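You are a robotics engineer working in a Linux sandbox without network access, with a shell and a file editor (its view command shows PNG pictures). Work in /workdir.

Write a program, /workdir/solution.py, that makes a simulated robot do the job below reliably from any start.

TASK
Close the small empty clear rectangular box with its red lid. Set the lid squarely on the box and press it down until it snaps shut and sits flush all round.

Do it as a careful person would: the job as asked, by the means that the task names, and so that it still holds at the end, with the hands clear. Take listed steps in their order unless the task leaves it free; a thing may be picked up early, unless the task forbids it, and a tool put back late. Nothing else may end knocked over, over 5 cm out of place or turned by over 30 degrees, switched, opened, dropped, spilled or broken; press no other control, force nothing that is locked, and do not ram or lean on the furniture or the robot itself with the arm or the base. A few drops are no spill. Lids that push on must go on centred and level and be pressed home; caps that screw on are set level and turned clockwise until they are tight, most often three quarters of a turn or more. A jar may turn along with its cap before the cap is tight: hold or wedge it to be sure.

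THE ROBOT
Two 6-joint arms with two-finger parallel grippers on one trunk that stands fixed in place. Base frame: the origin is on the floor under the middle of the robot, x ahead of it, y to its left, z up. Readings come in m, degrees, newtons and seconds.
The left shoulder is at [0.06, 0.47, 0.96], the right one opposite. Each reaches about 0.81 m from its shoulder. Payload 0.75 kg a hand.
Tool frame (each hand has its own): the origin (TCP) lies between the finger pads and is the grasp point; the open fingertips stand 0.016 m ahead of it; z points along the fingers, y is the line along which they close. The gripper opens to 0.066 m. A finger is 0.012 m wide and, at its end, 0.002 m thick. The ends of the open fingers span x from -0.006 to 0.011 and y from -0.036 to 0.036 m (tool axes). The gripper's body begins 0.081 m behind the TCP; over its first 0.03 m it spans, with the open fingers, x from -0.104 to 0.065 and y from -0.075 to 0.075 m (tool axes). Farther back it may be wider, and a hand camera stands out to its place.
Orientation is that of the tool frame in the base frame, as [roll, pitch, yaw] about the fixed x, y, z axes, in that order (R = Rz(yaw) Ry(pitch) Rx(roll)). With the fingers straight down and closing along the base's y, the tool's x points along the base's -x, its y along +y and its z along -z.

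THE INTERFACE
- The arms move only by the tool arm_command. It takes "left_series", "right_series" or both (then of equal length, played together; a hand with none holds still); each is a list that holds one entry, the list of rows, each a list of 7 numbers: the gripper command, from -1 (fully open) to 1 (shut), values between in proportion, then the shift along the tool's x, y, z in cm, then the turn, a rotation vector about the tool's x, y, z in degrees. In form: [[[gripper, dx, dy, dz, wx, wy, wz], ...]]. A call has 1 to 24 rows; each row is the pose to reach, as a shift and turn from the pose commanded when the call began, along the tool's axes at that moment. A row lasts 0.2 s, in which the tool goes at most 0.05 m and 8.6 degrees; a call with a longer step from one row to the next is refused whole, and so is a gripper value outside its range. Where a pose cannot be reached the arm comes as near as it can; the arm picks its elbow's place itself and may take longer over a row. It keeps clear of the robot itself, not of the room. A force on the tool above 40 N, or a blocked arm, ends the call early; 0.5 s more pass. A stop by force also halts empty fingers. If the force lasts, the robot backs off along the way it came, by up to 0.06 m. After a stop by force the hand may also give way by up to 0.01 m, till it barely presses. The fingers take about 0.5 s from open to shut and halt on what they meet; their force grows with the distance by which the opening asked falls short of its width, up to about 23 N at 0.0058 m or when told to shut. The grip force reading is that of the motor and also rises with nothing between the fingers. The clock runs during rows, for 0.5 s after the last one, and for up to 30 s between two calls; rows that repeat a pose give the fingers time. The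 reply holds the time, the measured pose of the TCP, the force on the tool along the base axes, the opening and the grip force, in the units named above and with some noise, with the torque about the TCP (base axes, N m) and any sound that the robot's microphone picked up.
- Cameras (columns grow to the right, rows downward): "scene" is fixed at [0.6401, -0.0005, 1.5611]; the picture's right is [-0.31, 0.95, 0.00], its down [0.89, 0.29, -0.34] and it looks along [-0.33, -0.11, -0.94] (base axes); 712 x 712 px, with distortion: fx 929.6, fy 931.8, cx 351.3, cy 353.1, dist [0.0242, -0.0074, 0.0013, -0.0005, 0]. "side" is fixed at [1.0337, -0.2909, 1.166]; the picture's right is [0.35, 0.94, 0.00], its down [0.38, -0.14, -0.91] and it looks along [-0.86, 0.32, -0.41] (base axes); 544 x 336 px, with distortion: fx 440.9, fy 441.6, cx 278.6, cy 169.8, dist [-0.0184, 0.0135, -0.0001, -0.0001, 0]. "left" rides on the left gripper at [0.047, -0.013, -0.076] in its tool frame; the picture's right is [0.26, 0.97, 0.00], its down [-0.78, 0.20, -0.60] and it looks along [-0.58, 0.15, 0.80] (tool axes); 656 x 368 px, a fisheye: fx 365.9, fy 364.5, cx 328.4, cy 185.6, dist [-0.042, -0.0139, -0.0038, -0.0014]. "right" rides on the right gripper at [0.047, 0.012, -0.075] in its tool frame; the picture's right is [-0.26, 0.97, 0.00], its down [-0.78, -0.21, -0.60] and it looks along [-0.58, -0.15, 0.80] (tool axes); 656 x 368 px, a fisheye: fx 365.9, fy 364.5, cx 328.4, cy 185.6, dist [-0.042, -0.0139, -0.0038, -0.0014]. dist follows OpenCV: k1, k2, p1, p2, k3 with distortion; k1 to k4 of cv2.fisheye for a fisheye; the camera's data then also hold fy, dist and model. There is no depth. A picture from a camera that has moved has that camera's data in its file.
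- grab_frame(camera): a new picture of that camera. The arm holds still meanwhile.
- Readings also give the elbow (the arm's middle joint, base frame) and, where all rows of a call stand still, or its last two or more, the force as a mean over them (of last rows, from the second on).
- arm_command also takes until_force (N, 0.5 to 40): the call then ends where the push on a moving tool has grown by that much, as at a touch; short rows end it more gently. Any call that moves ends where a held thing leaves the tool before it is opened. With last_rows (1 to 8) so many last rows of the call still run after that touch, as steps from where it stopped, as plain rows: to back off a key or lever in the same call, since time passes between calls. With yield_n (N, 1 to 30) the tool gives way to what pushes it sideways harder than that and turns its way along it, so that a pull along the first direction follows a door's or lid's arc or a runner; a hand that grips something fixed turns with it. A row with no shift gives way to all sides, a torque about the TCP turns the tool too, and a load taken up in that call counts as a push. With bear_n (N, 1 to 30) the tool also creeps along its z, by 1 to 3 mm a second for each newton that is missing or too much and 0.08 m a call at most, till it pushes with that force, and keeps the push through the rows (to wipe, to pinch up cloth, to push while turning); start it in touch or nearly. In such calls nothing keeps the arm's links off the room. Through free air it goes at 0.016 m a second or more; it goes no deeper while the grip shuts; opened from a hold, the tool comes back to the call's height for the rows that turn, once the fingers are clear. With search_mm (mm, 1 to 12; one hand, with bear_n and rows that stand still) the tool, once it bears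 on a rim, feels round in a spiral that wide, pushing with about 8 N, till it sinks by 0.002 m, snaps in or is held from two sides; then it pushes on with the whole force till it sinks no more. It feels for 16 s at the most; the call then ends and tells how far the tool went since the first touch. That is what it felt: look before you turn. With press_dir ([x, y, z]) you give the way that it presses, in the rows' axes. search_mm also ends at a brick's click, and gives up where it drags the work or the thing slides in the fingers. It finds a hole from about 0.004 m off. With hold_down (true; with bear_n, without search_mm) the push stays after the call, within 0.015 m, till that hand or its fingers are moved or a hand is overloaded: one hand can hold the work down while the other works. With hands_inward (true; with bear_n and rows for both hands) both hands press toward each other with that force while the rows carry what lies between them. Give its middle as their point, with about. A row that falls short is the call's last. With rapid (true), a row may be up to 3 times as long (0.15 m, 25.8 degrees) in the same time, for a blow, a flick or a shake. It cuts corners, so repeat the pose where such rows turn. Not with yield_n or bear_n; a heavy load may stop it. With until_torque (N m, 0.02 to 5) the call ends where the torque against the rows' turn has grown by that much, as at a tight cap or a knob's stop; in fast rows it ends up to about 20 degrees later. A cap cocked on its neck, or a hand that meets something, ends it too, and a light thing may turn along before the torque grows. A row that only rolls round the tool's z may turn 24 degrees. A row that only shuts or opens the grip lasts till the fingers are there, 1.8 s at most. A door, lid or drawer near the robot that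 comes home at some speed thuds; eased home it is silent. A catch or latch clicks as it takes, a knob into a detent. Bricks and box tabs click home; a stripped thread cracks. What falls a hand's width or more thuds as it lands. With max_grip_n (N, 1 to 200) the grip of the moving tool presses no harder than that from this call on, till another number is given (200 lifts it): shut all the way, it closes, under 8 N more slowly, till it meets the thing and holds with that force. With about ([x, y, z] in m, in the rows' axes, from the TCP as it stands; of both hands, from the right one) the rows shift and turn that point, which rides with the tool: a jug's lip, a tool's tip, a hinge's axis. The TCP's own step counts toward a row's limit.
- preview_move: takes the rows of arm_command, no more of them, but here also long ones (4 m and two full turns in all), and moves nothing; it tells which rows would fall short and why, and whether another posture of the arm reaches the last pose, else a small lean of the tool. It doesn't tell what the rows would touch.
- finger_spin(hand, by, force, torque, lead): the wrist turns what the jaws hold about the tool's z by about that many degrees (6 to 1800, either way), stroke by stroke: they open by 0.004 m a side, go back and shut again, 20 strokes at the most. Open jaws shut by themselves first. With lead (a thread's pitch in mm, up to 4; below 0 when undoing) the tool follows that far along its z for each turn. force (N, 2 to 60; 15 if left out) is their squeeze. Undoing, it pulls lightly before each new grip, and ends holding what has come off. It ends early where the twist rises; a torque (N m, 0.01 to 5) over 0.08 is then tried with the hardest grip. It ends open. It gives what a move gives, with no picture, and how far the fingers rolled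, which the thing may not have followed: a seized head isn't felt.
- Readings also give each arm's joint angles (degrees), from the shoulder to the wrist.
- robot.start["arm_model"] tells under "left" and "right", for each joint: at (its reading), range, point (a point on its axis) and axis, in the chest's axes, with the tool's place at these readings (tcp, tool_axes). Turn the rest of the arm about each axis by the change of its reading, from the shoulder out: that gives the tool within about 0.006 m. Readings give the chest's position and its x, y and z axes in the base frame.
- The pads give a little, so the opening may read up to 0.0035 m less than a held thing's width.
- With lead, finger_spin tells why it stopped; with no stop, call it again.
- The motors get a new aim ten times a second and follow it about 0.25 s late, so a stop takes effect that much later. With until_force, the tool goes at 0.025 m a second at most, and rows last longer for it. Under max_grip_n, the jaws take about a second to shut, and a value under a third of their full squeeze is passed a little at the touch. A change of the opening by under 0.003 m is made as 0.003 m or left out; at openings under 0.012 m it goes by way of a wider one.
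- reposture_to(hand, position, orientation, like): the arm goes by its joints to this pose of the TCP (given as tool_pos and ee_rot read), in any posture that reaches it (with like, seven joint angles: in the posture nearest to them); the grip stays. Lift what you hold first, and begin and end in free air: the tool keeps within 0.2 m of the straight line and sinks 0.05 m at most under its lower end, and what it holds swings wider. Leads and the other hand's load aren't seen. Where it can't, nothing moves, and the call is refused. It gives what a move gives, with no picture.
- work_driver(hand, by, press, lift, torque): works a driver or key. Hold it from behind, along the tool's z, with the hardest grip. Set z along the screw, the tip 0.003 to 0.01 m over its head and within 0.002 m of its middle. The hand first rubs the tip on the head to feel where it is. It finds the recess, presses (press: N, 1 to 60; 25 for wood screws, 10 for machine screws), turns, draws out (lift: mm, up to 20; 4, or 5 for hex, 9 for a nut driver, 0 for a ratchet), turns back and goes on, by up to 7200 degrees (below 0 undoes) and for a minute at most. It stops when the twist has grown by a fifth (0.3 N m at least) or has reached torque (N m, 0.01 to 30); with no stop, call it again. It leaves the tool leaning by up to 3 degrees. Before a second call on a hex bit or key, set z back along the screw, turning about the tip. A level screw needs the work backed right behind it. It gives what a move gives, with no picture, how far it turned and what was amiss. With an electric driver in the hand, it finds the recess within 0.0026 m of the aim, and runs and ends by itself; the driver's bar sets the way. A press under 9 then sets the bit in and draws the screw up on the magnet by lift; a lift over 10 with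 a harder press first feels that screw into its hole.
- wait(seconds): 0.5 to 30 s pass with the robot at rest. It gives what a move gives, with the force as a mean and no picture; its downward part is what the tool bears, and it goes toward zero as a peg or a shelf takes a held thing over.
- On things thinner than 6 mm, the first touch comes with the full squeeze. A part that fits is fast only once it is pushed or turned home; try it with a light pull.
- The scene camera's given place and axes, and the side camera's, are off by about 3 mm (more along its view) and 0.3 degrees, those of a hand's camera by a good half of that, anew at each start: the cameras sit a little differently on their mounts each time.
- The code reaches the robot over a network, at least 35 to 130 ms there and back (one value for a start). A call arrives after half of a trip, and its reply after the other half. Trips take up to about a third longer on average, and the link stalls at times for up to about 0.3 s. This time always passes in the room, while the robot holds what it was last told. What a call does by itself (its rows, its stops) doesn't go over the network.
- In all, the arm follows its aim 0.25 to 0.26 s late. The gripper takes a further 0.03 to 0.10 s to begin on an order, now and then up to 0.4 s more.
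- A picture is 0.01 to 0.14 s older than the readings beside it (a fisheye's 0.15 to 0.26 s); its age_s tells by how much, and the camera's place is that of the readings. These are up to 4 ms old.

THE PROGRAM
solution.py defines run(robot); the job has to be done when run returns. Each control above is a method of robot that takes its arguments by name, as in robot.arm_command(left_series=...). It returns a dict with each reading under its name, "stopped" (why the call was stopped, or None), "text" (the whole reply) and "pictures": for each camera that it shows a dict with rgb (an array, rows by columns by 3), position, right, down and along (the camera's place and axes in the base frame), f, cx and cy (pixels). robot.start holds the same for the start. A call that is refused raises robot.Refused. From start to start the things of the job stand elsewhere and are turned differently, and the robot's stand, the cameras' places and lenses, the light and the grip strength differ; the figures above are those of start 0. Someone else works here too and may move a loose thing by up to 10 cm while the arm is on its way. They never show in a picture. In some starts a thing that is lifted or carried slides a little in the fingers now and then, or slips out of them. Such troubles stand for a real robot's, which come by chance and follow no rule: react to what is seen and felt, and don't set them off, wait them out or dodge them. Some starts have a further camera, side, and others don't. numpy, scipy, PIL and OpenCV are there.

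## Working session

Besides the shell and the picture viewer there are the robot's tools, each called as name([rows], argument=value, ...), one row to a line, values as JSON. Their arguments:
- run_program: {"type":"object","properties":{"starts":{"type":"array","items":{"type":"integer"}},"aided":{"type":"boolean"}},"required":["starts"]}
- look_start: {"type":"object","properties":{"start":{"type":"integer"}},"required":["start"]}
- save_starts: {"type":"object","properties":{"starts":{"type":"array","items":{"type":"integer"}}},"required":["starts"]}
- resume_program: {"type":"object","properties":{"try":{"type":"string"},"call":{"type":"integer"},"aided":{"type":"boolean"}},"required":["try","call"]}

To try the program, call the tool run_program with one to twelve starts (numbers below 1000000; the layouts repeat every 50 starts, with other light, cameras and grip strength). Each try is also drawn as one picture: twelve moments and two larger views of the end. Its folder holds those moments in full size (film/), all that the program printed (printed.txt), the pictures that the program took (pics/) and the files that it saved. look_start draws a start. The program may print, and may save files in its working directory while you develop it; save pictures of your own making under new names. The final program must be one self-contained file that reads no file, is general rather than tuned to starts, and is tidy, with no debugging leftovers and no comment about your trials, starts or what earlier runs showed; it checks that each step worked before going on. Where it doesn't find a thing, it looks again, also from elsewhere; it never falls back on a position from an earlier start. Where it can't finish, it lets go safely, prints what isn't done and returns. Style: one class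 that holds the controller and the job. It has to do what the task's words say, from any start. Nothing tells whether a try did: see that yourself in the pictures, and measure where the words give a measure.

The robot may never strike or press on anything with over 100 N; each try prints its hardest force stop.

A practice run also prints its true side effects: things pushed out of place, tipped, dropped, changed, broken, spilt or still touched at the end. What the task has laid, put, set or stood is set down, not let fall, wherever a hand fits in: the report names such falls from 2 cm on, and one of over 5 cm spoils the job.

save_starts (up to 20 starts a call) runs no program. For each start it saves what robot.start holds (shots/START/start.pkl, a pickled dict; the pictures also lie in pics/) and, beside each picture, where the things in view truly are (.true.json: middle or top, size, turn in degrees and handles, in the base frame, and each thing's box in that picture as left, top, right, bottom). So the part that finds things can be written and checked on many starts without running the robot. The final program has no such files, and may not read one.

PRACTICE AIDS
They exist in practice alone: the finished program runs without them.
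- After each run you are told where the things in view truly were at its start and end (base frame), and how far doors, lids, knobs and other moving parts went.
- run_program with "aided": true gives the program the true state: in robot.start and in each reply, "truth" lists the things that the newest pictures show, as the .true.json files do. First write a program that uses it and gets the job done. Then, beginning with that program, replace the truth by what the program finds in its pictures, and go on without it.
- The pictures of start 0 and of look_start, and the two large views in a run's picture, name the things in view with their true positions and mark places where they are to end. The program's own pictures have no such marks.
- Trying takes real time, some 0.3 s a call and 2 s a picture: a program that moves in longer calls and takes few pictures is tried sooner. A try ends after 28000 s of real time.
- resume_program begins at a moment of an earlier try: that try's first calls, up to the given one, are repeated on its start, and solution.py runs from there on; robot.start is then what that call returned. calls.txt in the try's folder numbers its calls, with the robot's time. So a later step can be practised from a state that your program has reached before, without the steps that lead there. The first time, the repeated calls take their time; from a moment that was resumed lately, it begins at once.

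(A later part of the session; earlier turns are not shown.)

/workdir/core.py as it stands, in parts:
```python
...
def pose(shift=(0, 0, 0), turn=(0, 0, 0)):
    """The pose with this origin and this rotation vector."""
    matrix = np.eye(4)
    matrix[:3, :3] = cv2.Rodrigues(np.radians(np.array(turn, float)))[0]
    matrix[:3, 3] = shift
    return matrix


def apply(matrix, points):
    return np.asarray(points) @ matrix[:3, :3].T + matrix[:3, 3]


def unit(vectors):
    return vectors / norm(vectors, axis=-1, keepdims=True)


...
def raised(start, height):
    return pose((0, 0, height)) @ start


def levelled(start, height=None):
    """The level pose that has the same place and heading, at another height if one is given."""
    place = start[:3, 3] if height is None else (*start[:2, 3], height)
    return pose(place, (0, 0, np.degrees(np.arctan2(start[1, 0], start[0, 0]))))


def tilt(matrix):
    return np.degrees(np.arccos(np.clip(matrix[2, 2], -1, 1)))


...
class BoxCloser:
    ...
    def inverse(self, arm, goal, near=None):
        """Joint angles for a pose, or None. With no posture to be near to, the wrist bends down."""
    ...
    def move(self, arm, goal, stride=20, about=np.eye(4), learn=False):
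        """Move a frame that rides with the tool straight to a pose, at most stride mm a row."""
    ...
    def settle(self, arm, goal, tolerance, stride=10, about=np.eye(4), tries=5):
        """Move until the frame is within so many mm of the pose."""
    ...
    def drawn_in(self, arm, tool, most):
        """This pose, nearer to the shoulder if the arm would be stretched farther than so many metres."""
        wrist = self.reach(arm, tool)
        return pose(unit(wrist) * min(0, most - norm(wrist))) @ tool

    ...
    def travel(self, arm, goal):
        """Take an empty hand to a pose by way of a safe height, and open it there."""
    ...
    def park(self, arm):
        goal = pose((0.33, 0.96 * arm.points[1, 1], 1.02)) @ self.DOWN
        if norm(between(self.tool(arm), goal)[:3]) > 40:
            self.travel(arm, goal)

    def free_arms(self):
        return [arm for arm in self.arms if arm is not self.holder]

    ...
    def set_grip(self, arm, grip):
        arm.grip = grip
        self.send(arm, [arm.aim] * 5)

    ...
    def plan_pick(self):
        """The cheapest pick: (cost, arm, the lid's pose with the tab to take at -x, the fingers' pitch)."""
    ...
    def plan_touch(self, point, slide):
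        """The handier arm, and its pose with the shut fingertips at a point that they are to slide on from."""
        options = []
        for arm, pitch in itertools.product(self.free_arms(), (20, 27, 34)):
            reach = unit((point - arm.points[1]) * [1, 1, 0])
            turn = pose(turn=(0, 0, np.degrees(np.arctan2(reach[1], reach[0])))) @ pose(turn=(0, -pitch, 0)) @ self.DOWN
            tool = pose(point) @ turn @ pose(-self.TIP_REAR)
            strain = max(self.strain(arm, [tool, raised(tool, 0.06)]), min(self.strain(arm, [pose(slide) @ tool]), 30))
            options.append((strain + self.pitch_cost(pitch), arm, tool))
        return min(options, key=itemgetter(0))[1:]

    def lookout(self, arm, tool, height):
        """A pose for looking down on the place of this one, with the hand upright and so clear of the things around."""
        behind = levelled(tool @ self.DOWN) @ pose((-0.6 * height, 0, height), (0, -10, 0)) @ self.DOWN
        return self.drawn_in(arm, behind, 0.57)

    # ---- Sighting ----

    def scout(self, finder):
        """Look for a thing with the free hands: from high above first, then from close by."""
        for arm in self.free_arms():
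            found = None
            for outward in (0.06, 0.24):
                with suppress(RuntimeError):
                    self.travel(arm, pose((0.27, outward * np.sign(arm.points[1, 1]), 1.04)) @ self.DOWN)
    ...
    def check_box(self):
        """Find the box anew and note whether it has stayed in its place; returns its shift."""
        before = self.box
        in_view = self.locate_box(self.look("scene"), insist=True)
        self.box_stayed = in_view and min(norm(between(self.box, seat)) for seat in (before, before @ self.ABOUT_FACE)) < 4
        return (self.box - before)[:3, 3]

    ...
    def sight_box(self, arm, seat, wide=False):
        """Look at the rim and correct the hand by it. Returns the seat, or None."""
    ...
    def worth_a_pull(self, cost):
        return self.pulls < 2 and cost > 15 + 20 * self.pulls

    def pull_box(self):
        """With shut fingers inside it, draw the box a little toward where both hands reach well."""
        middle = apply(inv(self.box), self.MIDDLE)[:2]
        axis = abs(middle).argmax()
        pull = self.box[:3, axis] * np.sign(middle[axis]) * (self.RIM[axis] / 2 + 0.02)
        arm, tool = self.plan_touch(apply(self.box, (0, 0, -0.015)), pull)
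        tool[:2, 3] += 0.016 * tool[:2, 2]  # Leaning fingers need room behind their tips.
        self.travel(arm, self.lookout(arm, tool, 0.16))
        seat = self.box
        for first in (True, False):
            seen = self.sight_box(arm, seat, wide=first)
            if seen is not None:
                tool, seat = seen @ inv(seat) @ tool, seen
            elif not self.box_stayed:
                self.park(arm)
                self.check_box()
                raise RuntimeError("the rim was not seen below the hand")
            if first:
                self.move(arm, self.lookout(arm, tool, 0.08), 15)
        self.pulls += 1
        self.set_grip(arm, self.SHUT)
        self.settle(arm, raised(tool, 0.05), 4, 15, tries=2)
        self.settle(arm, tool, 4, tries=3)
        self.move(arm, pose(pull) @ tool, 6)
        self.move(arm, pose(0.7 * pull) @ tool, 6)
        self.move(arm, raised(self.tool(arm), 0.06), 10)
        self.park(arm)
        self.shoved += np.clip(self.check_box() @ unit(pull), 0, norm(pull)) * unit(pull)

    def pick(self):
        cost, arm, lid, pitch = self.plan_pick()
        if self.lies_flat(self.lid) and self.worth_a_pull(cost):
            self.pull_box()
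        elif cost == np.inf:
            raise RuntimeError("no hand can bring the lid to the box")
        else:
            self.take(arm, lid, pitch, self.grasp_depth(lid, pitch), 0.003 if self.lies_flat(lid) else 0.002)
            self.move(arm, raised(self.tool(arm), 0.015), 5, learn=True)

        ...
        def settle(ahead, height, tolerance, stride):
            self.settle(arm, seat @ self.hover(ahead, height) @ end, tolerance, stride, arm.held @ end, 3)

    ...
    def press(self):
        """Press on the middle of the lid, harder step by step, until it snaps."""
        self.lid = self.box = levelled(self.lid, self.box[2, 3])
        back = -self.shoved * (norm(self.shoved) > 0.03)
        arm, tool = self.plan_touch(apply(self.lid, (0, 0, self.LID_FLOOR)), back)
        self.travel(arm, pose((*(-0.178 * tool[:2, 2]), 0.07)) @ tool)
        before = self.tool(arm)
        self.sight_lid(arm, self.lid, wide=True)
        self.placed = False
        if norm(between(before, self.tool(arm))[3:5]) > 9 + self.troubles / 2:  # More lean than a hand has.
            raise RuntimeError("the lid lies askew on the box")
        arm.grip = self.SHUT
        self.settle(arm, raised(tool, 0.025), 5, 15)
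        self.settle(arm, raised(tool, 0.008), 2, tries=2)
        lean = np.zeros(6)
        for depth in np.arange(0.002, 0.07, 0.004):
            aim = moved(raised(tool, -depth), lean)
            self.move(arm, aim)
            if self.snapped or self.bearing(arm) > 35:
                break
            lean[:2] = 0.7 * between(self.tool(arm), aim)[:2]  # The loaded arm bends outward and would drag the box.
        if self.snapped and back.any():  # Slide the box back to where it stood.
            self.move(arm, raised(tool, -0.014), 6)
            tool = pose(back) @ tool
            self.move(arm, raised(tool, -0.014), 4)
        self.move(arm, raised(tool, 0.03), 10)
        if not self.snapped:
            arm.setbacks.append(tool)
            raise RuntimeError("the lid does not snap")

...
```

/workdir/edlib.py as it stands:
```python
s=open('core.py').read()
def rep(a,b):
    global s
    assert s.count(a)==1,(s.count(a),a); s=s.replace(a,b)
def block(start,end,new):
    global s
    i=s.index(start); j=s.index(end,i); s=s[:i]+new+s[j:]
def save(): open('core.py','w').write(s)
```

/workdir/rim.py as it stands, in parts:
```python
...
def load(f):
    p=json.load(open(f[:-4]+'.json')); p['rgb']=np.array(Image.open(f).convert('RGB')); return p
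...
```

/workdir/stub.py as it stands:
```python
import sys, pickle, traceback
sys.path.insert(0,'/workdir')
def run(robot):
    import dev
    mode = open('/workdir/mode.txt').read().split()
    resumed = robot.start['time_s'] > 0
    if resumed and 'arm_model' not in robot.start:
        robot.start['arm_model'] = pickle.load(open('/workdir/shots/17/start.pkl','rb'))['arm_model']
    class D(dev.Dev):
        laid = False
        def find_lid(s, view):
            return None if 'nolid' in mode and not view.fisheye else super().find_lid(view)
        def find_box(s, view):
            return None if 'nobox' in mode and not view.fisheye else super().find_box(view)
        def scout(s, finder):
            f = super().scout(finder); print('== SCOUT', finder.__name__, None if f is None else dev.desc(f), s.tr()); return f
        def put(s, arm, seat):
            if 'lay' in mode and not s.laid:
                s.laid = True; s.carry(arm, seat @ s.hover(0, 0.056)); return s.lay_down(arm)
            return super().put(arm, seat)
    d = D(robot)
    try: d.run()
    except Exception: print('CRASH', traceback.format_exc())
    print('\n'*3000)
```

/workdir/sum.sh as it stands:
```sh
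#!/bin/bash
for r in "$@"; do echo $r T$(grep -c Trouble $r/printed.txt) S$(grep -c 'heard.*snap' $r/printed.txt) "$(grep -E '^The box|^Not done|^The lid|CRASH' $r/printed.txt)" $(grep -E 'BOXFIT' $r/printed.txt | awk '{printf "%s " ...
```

```bash
cd /workdir && cp core.py core_v14.py && cat > e6.py <<'EOF'
from edlib import *
block('''    def lookout(self, arm, tool, height):''','''    # ---- Sighting ----''','')
rep("itertools.product(self.free_arms(), (20, 27, 34))","itertools.product(self.free_arms(), (20, 27, 34, 41, 48))")
rep("return self.pulls < 2 and cost > 15 + 20 * self.pulls","return self.pulls < 3 and cost > 15 + 20 * self.pulls")
block('''    def pull_box(self):''','''    def pick(self):''','''    def pull_box(self):
        """With shut fingers inside it, draw the box toward where both hands reach well."""
        middle = apply(inv(self.box), self.MIDDLE)[:2]
        axis = abs(middle).argmax()
        pull = self.box[:3, axis] * np.sign(middle[axis]) * (self.RIM[axis] / 2 + max(0.02, abs(middle[axis]) - 0.14))
        arm, tool = self.plan_touch(apply(self.box, (0, 0, -0.015)), pull)
        tool[:2, 3] += 0.016 * tool[:2, 2]  # Leaning fingers need room behind their tips.
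        lookout = levelled(tool @ self.DOWN) @ pose((-0.05, 0, 0.085), (0, -10, 0)) @ self.DOWN
        self.travel(arm, self.drawn_in(arm, lookout, 0.565))
        seen = self.sight_box(arm, self.box, wide=True)
        if seen is not None:
            tool = seen @ inv(self.box) @ tool
        elif not self.box_stayed:
            self.park(arm)
            self.check_box()
            raise RuntimeError("the rim was not seen below the hand")
        self.pulls += 1
        self.set_grip(arm, self.SHUT)
        self.settle(arm, raised(tool, 0.05), 6, 15)
        self.settle(arm, tool, 5)
        self.move(arm, pose(pull) @ tool, 6)
        self.move(arm, pose(pull - 0.025 * unit(pull)) @ tool, 6)
        self.move(arm, raised(self.tool(arm), 0.06), 10)
        self.park(arm)
        self.shoved += np.clip(self.check_box() @ unit(pull), 0, norm(pull)) * unit(pull)

''')
rep("            tool = pose(back) @ tool\n","            tool = self.drawn_in(arm, pose(back) @ tool, 0.58)\n")
save()
EOF
python3 e6.py && cat > t45.py <<'EOF'
import pickle, numpy as np
from core import *
st=pickle.load(open('shots/41/start.pkl','rb'))
b=BoxCloser(SimpleNamespace(start=st))
b.table=0.72; b.lid=pose((0.53,-0.177,0.73),(0,0,45))
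for d,a in [(0,0)]+[(0.09,a) for a in range(0,360,45)]:
    b.box=pose((0.588+d*np.cos(np.radians(a)),0.098+d*np.sin(np.radians(a)),0.772),(0,0,46)); o=f'{a} {np.round(b.box[:2,3],3)}'
    for k in range(3):
        c=b.plan_pick()[0]; o+=f' cost {c:.1f}'
        if c<15+20*k: break
        middle = apply(inv(b.box), b.MIDDLE)[:2]; axis = abs(middle).argmax(); n=max(0.02, abs(middle[axis]) - 0.14)
        u=b.box[:3, axis] * np.sign(middle[axis]); pull = u * (b.RIM[axis] / 2 + n)
        arm,tool=b.plan_touch(apply(b.box,(0,0,-0.015)),pull)
        tool[:2, 3] += 0.016 * tool[:2, 2]
        q=[b.inverse(arm,t) for t in (raised(tool,0.05),tool,pose(pull)@tool)]
        o+=f' | {arm.name} p{180-tilt(tool):.0f} ax{axis} n{n:.3f} elbow {[None if x is None else round(x[2]) for x in q]}'
        b.box=pose(u*(n+0.012))@b.box
    arm,tool=b.plan_touch(apply(b.box,(0,0,0.013)),np.zeros(3)); q=b.inverse(arm,tool)
    print(o,'press',arm.name,round(180-tilt(tool)),None if q is None else round(q[2]))
EOF
python3 t45.py; cp stub.py solution.py
```

```text
0 [0.588 0.098] cost inf | left p27 ax0 n0.026 elbow [54, 54, 58] cost 4.5 press left 27 60
0 [0.678 0.098] cost inf | left p41 ax0 n0.089 elbow [30, None, 42] cost 4.8 press left 41 50
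45 [0.652 0.162] cost inf | left p34 ax0 n0.116 elbow [54, 54, 65] cost 4.5 press left 27 59
90 [0.588 0.188] cost 9.0 press left 20 68
135 [0.524 0.162] cost 5.4 press left 20 82
180 [0.498 0.098] cost 1.7 press left 20 76
225 [0.524 0.034] cost 0.6 press left 27 62
270 [0.588 0.008] cost 1.7 press left 41 53
315 [0.652 0.034] cost inf | left p48 ax0 n0.025 elbow [35, None, None] cost 4.8 press left 48 47
```

run_program(starts=[91,41,141,191,241,341,391,464], aided=true)

```text
start 91: the program ran to its end; ended at 189 s after 100 calls; force stops 0; side effects: none; picture: runs/068_start91/film.png
truly, at the start (base frame, m): sample box middle [0.588, 0.098, 0.75], turned -134.0 degrees; cord lock middle [0.36, 0.75, 0.73], turned -125.0 degrees; plastic dish middle [0.399, 0.724, 0.739], turned -135.0 degrees; cord lock middle [0.383, 0.755, 0.73], turned 15.0 degrees; burred cord lock middle [0.372, 0.673, 0.73], turned -50.0 degrees; cord lock without plunger middle [0.398, 0.741, 0.73], turned -95.0 degrees; cord lock middle [0.397, 0.781, 0.73], turned 65.0 degrees; burred cord lock middle [0.423, 0.72, 0.73], turned -87.0 degrees; cord lock middle [0.422, 0.756, 0.73], turned -165.0 degrees; burred cord lock middle [0.444, 0.76, 0.73], turned -105.0 degrees; cord lock middle [0.449, 0.697, 0.73], turned -53.0 degrees; cord lock middle [0.453, 0.745, 0.73], turned -145.0 degrees; cord lock middle [0.456, 0.712, 0.73], turned -173.0 degrees; cord lock middle [0.456, 0.728, 0.73], turned 5.0 degrees; lid middle [0.53, -0.177, 0.738], turned -135.0 degrees; table label middle [0.593, 0.852, 0.72], turned -106.0 degrees
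truly, at the end (base frame, m): sample box middle [0.566, 0.103, 0.75], turned -137.0 degrees; storage box middle [0.493, 0.416, 0.788], turned -129.0 degrees; burred cord lock middle [0.372, 0.673, 0.73], turned -50.0 degrees; cord lock middle [0.449, 0.697, 0.73], turned -53.0 degrees; plastic dish middle [0.399, 0.724, 0.739], turned -135.0 degrees; burred cord lock plunger middle [0.423, 0.713, 0.73], slid to -0.0 (shut 0.0, open 0.003); burred cord lock middle [0.423, 0.72, 0.73], turned -87.0 degrees; cord lock middle [0.456, 0.712, 0.73], turned -173.0 degrees; cord lock without plunger middle [0.398, 0.741, 0.73], turned -95.0 degrees; cord lock middle [0.36, 0.75, 0.73], turned -125.0 degrees; cord lock middle [0.456, 0.728, 0.73], turned 5.0 degrees; cord lock middle [0.383, 0.755, 0.73], turned 15.0 degrees; black cord lock plunger middle [0.447, 0.74, 0.73], slid to -0.0 (shut 0.0, open 0.003); black cord lock plunger middle [0.415, 0.754, 0.73], slid to -0.0 (shut 0.0, open 0.003); cord lock middle [0.453, 0.745, 0.73], turned -145.0 degrees; cord lock middle [0.422, 0.756, 0.73], turned -165.0 degrees
truly, parts that move: kitchen scale tare button slides from 0 (shut) to 2 (open) mm: -0 at the start, -0 to -0 on the way, -0 at the end; burred cord lock plunger slides from 0 (shut) to 3 (open) mm: -0 at the start, -0 to -0 on the way, -0 at the end; black cord lock plunger slides from 0 (shut) to 3 (open) mm: -0 at the start, -0 to -0 on the way, -0 at the end

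start 41: the program ran to its end; ended at 360 s after 200 calls; force stops 1, the hardest at 40 N; side effects: none; picture: runs/068_start41/film.png
truly, at the start (base frame, m): sample box middle [0.588, 0.098, 0.75], turned -134.0 degrees; cord lock middle [0.36, 0.75, 0.73], turned -125.0 degrees; plastic dish middle [0.399, 0.724, 0.739], turned -135.0 degrees; cord lock middle [0.383, 0.755, 0.73], turned 15.0 degrees; burred cord lock middle [0.373, 0.673, 0.73], turned -50.0 degrees; cord lock without plunger middle [0.399, 0.741, 0.73], turned -95.0 degrees; cord lock middle [0.397, 0.781, 0.73], turned 65.0 degrees; burred cord lock middle [0.423, 0.72, 0.73], turned -87.0 degrees; cord lock middle [0.422, 0.756, 0.73], turned -165.0 degrees; burred cord lock middle [0.444, 0.76, 0.73], turned -105.0 degrees; cord lock middle [0.45, 0.697, 0.73], turned -53.0 degrees; cord lock middle [0.453, 0.745, 0.73], turned -145.0 degrees; cord lock middle [0.456, 0.712, 0.73], turned -173.0 degrees; cord lock middle [0.456, 0.728, 0.73], turned 5.0 degrees; lid middle [0.53, -0.177, 0.738], turned -135.0 degrees; table label middle [0.594, 0.852, 0.72], turned -106.0 degrees
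truly, at the end (base frame, m): sample box middle [0.572, 0.094, 0.75], turned -116.0 degrees; storage box middle [0.494, 0.416, 0.788], turned -129.0 degrees; burred cord lock middle [0.373, 0.673, 0.73], turned -50.0 degrees; cord lock middle [0.45, 0.697, 0.73], turned -53.0 degrees; plastic dish middle [0.399, 0.724, 0.739], turned -135.0 degrees; burred cord lock middle [0.423, 0.72, 0.73], turned -87.0 degrees; cord lock middle [0.456, 0.712, 0.73], turned -173.0 degrees; cord lock without plunger middle [0.399, 0.741, 0.73], turned -95.0 degrees; cord lock middle [0.36, 0.75, 0.73], turned -125.0 degrees; cord lock middle [0.456, 0.728, 0.73], turned 5.0 degrees; cord lock middle [0.383, 0.755, 0.73], turned 15.0 degrees; cord lock middle [0.453, 0.745, 0.73], turned -145.0 degrees; cord lock middle [0.422, 0.756, 0.73], turned -165.0 degrees; burred cord lock middle [0.444, 0.76, 0.73], turned -105.0 degrees
truly, parts that move: kitchen scale tare button slides from 0 (shut) to 2 (open) mm: -0 at the start, -0 to -0 on the way, -0 at the end

start 141: the program ran to its end; ended at 176 s after 101 calls; force stops 0; side effects: none; picture: runs/068_start141/film.png
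truly, at the start (base frame, m): sample box middle [0.588, 0.098, 0.75], turned -134.0 degrees; lid middle [0.53, -0.177, 0.738], turned -135.0 degrees; storage box middle [0.493, 0.416, 0.788], turned -129.0 degrees
truly, at the end (base frame, m): sample box middle [0.576, 0.089, 0.75], turned -127.0 degrees; storage box middle [0.493, 0.416, 0.788], turned -129.0 degrees
truly, parts that move: kitchen scale tare button slides from 0 (shut) to 2 (open) mm: -0 at the start, -0 to -0 on the way, -0 at the end

start 191: the program ran to its end; ended at 149 s after 82 calls; force stops 0; side effects: none; picture: runs/068_start191/film.png
truly, at the start (base frame, m): sample box middle [0.588, 0.098, 0.75], turned -134.0 degrees; black cord lock plunger middle [0.356, 0.744, 0.73], slid to -0.0 (shut 0.0, open 0.003); cord lock middle [0.36, 0.75, 0.73], turned -125.0 degrees; plastic dish middle [0.399, 0.724, 0.739], turned -135.0 degrees; cord lock middle [0.383, 0.755, 0.73], turned 15.0 degrees; burred cord lock middle [0.373, 0.673, 0.73], turned -50.0 degrees; cord lock without plunger middle [0.399, 0.741, 0.73], turned -95.0 degrees; cord lock middle [0.397, 0.781, 0.73], turned 65.0 degrees; burred cord lock middle [0.423, 0.72, 0.73], turned -87.0 degrees; cord lock middle [0.422, 0.756, 0.73], turned -165.0 degrees; burred cord lock middle [0.444, 0.76, 0.73], turned -105.0 degrees; cord lock middle [0.45, 0.697, 0.73], turned -53.0 degrees; cord lock middle [0.453, 0.745, 0.73], turned -145.0 degrees; cord lock middle [0.456, 0.712, 0.73], turned -173.0 degrees; cord lock middle [0.456, 0.728, 0.73], turned 5.0 degrees; table label middle [0.594, 0.852, 0.72], turned -106.0 degrees
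truly, at the end (base frame, m): sample box middle [0.583, 0.09, 0.75], turned -129.0 degrees; storage box middle [0.494, 0.416, 0.788], turned -129.0 degrees; plastic dish middle [0.399, 0.724, 0.739], turned -135.0 degrees; cord lock without plunger middle [0.399, 0.741, 0.73], turned -95.0 degrees; cord lock middle [0.36, 0.75, 0.73], turned -125.0 degrees
truly, parts that move: black cord lock plunger slides from 0 (shut) to 3 (open) mm: -0 at the start, -0 to -0 on the way, -0 at the end; kitchen scale tare button slides from 0 (shut) to 2 (open) mm: -0 at the start, -0 to -0 on the way, -0 at the end

start 241: the program ran to its end; ended at 129 s after 72 calls; force stops 0; side effects: none; picture: runs/068_start241/film.png
truly, at the start (base frame, m): sample box middle [0.588, 0.098, 0.75], turned -134.0 degrees; lid middle [0.53, -0.177, 0.738], turned -135.0 degrees; storage box middle [0.494, 0.416, 0.788], turned -129.0 degrees; kitchen scale tare button middle [0.728, -0.078, 0.739], slid to -0.0 (shut 0.0, open 0.002); kitchen scale middle [0.75, 0.021, 0.729], turned -45.0 degrees
truly, at the end (base frame, m): sample box middle [0.584, 0.092, 0.75], turned -127.0 degrees; storage box middle [0.494, 0.416, 0.788], turned -129.0 degrees; plastic dish middle [0.399, 0.724, 0.739], turned -135.0 degrees
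truly, parts that move: kitchen scale tare button slides from 0 (shut) to 2 (open) mm: -0 at the start, -0 to -0 on the way, -0 at the end; burred cord lock plunger slides from 0 (shut) to 3 (open) mm: -0 at the start, -0 to -0 on the way, -0 at the end; black cord lock plunger slides from 0 (shut) to 3 (open) mm: -0 at the start, -0 to -0 on the way, -0 at the end

start 341: the program ran to its end; ended at 207 s after 112 calls; force stops 0; side effects: none; picture: runs/068_start341/film.png
truly, at the start (base frame, m): sample box middle [0.588, 0.098, 0.75], turned -134.0 degrees; storage box middle [0.494, 0.416, 0.788], turned -129.0 degrees; lid middle [0.53, -0.177, 0.738], turned -135.0 degrees
truly, at the end (base frame, m): sample box middle [0.571, 0.085, 0.75], turned -127.0 degrees; storage box middle [0.494, 0.416, 0.788], turned -129.0 degrees; burred cord lock plunger middle [0.377, 0.667, 0.73], slid to -0.0 (shut 0.0, open 0.003); burred cord lock middle [0.373, 0.673, 0.73], turned -50.0 degrees; plastic dish middle [0.399, 0.724, 0.739], turned -135.0 degrees; black cord lock plunger middle [0.356, 0.744, 0.73], slid to -0.0 (shut 0.0, open 0.003); cord lock without plunger middle [0.399, 0.741, 0.73], turned -95.0 degrees; cord lock middle [0.36, 0.75, 0.73], turned -125.0 degrees
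truly, parts that move: burred cord lock plunger slides from 0 (shut) to 3 (open) mm: -0 at the start, -0 to -0 on the way, -0 at the end; black cord lock plunger slides from 0 (shut) to 3 (open) mm: -0 at the start, -0 to -0 on the way, -0 at the end; kitchen scale tare button slides from 0 (shut) to 2 (open) mm: -0 at the start, -0 to -0 on the way, -0 at the end

start 391: the program ran to its end; ended at 158 s after 87 calls; force stops 0; side effects: none; picture: runs/068_start391/film.png
truly, at the start (base frame, m): sample box middle [0.588, 0.098, 0.75], turned -134.0 degrees; lid middle [0.53, -0.177, 0.738], turned -135.0 degrees; storage box middle [0.494, 0.416, 0.788], turned -129.0 degrees
truly, at the end (base frame, m): sample box middle [0.573, 0.09, 0.75], turned -128.0 degrees; storage box middle [0.494, 0.416, 0.788], turned -129.0 degrees; plastic dish middle [0.399, 0.724, 0.739], turned -135.0 degrees
truly, parts that move: kitchen scale tare button slides from 0 (shut) to 2 (open) mm: -0 at the start, -0 to -0 on the way, -0 at the end

start 464: the program ran to its end; ended at 191 s after 113 calls; force stops 0; side effects: none; picture: runs/068_start464/film.png
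truly, at the start (base frame, m): sample box middle [0.336, 0.082, 0.75], turned -13.0 degrees; lid middle [0.35, -0.1, 0.738], turned 180.0 degrees; kitchen scale tare button middle [0.559, -0.17, 0.739], slid to -0.0 (shut 0.0, open 0.002); sanding block middle [0.6, -0.265, 0.735], turned -178.0 degrees; kitchen scale middle [0.645, -0.115, 0.729], turned -90.0 degrees; rubber stamp middle [0.575, -0.345, 0.759], turned 180.0 degrees
truly, at the end (base frame, m): sample box middle [0.38, 0.02, 0.75], turned -14.0 degrees; rubber stamp middle [0.575, -0.345, 0.759], turned 180.0 degrees; ink pad middle [0.605, -0.445, 0.728], turned -90.0 degrees; sanding block middle [0.6, -0.265, 0.735], turned -178.0 degrees
truly, parts that move: kitchen scale tare button slides from 0 (shut) to 2 (open) mm: -0 at the start, -0 to -0 on the way, -0 at the end
```

```bash
cd /workdir && cp final_a.py solution.py && R=$(ls -d runs/* | tail -1 | cut -c6-8) && ./sum.sh runs/${R}_*; for d in runs/${R}_*; do echo "#### $d"; grep -E 'Trouble|PULLFIT|CHECK|^== (pull|press|take)|plan' $d/printed.txt | sed -e 's/ lid \[.*//' | cut -c1-170 | head -24; done
```

```text
runs/068_start141 T1 S1 The box is shut. 0.96 0.94 lid [0.576, 0.089, 0.779] -127.0 t0
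runs/068_start191 T0 S1 The box is shut. 0.98 0.82 lid [0.583, 0.09, 0.779] -129.0 t0
runs/068_start241 T0 S1 The box is shut. 0.94 0.86 lid [0.584, 0.092, 0.779] -127.0 t0
runs/068_start341 T1 S1 The box is shut. 0.98 0.95 lid [0.571, 0.085, 0.779] -127.0 t0
runs/068_start391 T1 S1 The box is shut. 0.96 0.97 lid [0.573, 0.09, 0.779] -128.0 t0
runs/068_start41 T3 S1 The box is shut. 0.94 0.86 0.96 0.89 lid [0.572, 0.094, 0.779] -116.0 t0
runs/068_start464 T1 S1 The box is shut. 0.97 0.91 lid [0.38, 0.02, 0.779] 166.0 t0
runs/068_start91 T0 S1 The box is shut. 0.92 0.98 lid [0.566, 0.103, 0.779] -137.0 t0
#### runs/068_start141
  plan inf 4.2 s
== pull_box call 3 t 5.8
  PULLFIT True True 0.76 [ 1.8 -5.1  3.6 -0.8 -1.8 -1.9] [ 1.8 -5.1  0.   0.   0.  -1.9]  box [0.588, 0.098, 0.75] -134.0 t0
  CHECK [-46.8 -35.3   0. ] False  box [0.541, 0.063, 0.75] -129.0 t0
  plan 2.4 right [ 0.5244 -0.1739  0.7246] rpy [ 0.   0.  45.2] 22 0.1 s
== take call 16 t 37.7 right [ 0.5244 -0.1739  0.7246] rpy [ 0.   0.  45.2] 22 0.0 0.003
Trouble: the right arm was stopped: stopped in row 5 (right hand): the held thing left the tool; the commanded pose is now the measured one
  plan 3.5 right [ 0.5312 -0.1704  0.7321] rpy [ 0.   0.  44.8] 22 0.1 s
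== take call 38 t 71.9 right [ 0.5312 -0.1704  0.7321] rpy [ 0.   0.  44.8] 22 0.0 0.003
== press call 79 t 135.1
#### runs/068_start191
  plan inf 4.3 s
== pull_box call 3 t 7.0
  PULLFIT True True 0.84 [-4.1  3.2 -5.6  1.3  1.5 -1.6] [-4.1  3.2  0.   0.   0.  -1.6]  box [0.588, 0.098, 0.75] -134.0 t0
  CHECK [-36.9 -31.9   0. ] False  box [0.551, 0.066, 0.75] -131.0 t0
  plan 2.3 right [ 0.5287 -0.1825  0.7318] rpy [ 0.   0.  44.4] 22 0.1 s
== take call 20 t 45.0 right [ 0.5287 -0.1825  0.7318] rpy [ 0.   0.  44.4] 22 0.0 0.003
== press call 66 t 117.4
#### runs/068_start241
  plan inf 2.9 s
== pull_box call 3 t 6.2
  PULLFIT True True 0.78 [-2.3 -0.   8.6  2.6  2.6 -2.7] [-2.3 -0.   0.   0.   0.  -2.7]  box [0.588, 0.098, 0.75] -134.0 t0
  CHECK [-35.7 -31.3   0. ] False  box [0.552, 0.067, 0.75] -129.0 t0
  plan 3.3 right [ 0.5293 -0.1748  0.7217] rpy [ 0.   0.  45.4] 22 0.1 s
== take call 16 t 36.9 right [ 0.5293 -0.1748  0.7217] rpy [ 0.   0.  45.4] 22 0.0 0.003
== press call 55 t 97.5
#### runs/068_start341
  plan inf 4.4 s
== pull_box call 3 t 6.2
  PULLFIT True True 0.78 [-8.   3.3 -0.5  2.1  2.3 -2.4] [-8.   3.3  0.   0.   0.  -2.4]  box [0.588, 0.098, 0.75] -134.0 t0
  CHECK [-40.5 -34.7   0. ] False  box [0.547, 0.063, 0.75] -130.0 t0
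  plan 2.2 right [ 0.532  -0.1774  0.7292] rpy [ 0.   0.  44.9] 22 0.2 s
== take call 16 t 37.8 right [ 0.532  -0.1774  0.7292] rpy [ 0.   0.  44.9] 22 0.0 0.003
Trouble: the right arm was stopped: stopped in row 11 (right hand): the held thing left the tool; the commanded pose is now the measured one
  plan 11.4 right [ 0.5384 -0.0317  0.7545] rpy [40.1  0.1  5.4] 18 1.8 s
== take call 54 t 107.4 right [ 0.5384 -0.0317  0.7545] rpy [40.1  0.1  5.4] 18 0.001 0.002
== press call 93 t 171.9
#### runs/068_start391
  plan inf 1.6 s
== pull_box call 3 t 6.6
  PULLFIT True False 0.66 [-4.   5.3  8.7  1.9 -0.9 -1.7] None  box [0.588, 0.098, 0.75] -134.0 t0
  CHECK [ 0. -0.  0.] True  box [0.588, 0.098, 0.75] -134.0 t0
Trouble: the rim was not seen below the hand
  plan inf 1.7 s
== pull_box call 10 t 21.8
  PULLFIT True True 0.73 [-2.5  1.2  2.3 -2.7 -0.9 -3.4] [-2.5  1.2  0.   0.   0.  -3.4]  box [0.588, 0.098, 0.75] -134.0 t0
  CHECK [-40.6 -28.5   0. ] False  box [0.547, 0.069, 0.75] -128.0 t0
  plan 2.6 right [ 0.53   -0.1788  0.727 ] rpy [ 0.  0. 45.] 22 0.1 s
== take call 23 t 53.0 right [ 0.53   -0.1788  0.727 ] rpy [ 0.  0. 45.] 22 0.0 0.003
== press call 66 t 119.4
#### runs/068_start41
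  plan inf 2.9 s
== pull_box call 3 t 6.6
  PULLFIT True True 0.83 [ 5.5  1.7  8.   1.9  2.9 -2.1] [ 5.5  1.7  0.   0.   0.  -2. ]  box [0.588, 0.098, 0.75] -134.0 t0
  CHECK [-29.8 -26.8   0. ] False  box [0.559, 0.072, 0.75] -133.0 t0
  plan 4.2 right [ 0.5188 -0.1803  0.7199] rpy [ 0.   0.  45.3] 22 0.7 s
== take call 18 t 40.0 right [ 0.5188 -0.1803  0.7199] rpy [ 0.   0.  45.3] 22 0.0 0.003
Trouble: the right arm was stopped: stopped in row 6 (right hand): the force on the tool passed its limit at 40 N (the readings are from after the stop); the commanded po
  plan 80.7 right [ 0.5189 -0.1803  0.7323] rpy [ 0.   0.  45.4] 18 1.6 s
== pull_box call 36 t 69.7
  PULLFIT True False 0.65 [ 6.3  2.1  1.8 -3.9 -2.6 -2.3] None  box [0.559, 0.072, 0.75] -133.0 t0
  CHECK [-0.2 -0.1  0. ] True  box [0.559, 0.072, 0.75] -133.0 t0
Trouble: the rim was not seen below the hand
  plan 80.7 right [ 0.5189 -0.1803  0.7323] rpy [ 0.   0.  45.3] 18 1.5 s
== pull_box call 43 t 83.6
  PULLFIT True False 0.55 [ 5.9  1.1 -0.7  0.7 -2.6 -0.9] None  box [0.559, 0.072, 0.75] -133.0 t0
  CHECK [-38.2 -29.7   0. ] False  box [0.521, 0.042, 0.75] -129.0 t0
  plan 80.7 right [ 0.5189 -0.1803  0.7323] rpy [ 0.   0.  45.3] 18 1.6 s
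== pull_box call 58 t 117.1
  PULLFIT True True 0.85 [ 6.6  2.1 -4.   1.9  1.  -1.7] [ 6.6  2.1  0.   0.   0.  -1.8]  box [0.521, 0.042, 0.75] -129.0 t0
  CHECK [-34.2 -28.9   0. ] False  box [0.488, 0.014, 0.75] -121.0 t0
  plan 80.7 right [ 0.5188 -0.1803  0.7323] rpy [ 0.   0.  45.3] 18 2.1 s
== take call 71 t 148.0 right [ 0.5188 -0.1803  0.7323] rpy [ 0.   0.  45.3] 18 0.0 0.003
== press call 112 t 213.3
Trouble: the lid does not snap
#### runs/068_start464
  plan inf 6.6 s
== pull_box call 3 t 6.5
  PULLFIT True True 0.89 [ 5.3  0.7 14.7  0.4  1.1  4.6] [5.3 0.7 0.  0.  0.  4.6]  box [0.363, 0.032, 0.75] -14.0 t0
Trouble: something holds the left arm back
  plan 22.3 right [ 0.3546 -0.0913  0.7155] rpy [  0.    0.  179.9] 10 2.7 s
== take call 12 t 29.0 right [ 0.3546 -0.0913  0.7155] rpy [  0.    0.  179.9] 10 0.0 0.003
== take call 47 t 85.0 left [ 0.3574 -0.0369  0.8303] rpy [ -0.2   0.  -39.9] 18 0.001 0.0015
== press call 97 t 161.8
#### runs/068_start91
  plan inf 3.7 s
== pull_box call 3 t 6.6
  PULLFIT True True 0.9 [-0.4 34.5  9.3  0.8  1.5 -1.4] [-0.4 34.5  0.   0.   0.  -1.4]  box [0.598, 0.154, 0.75] -133.0 t0
  CHECK [-37.3   2.2   0. ] False  box [0.552, 0.101, 0.75] -137.0 t0
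  plan 8.7 right [ 0.5335 -0.1826  0.7193] rpy [ 0.  0. 45.] 26 2.7 s
== take call 18 t 40.7 right [ 0.5335 -0.1826  0.7193] rpy [ 0.  0. 45.] 26 0.0 0.003
== press call 75 t 139.4
```

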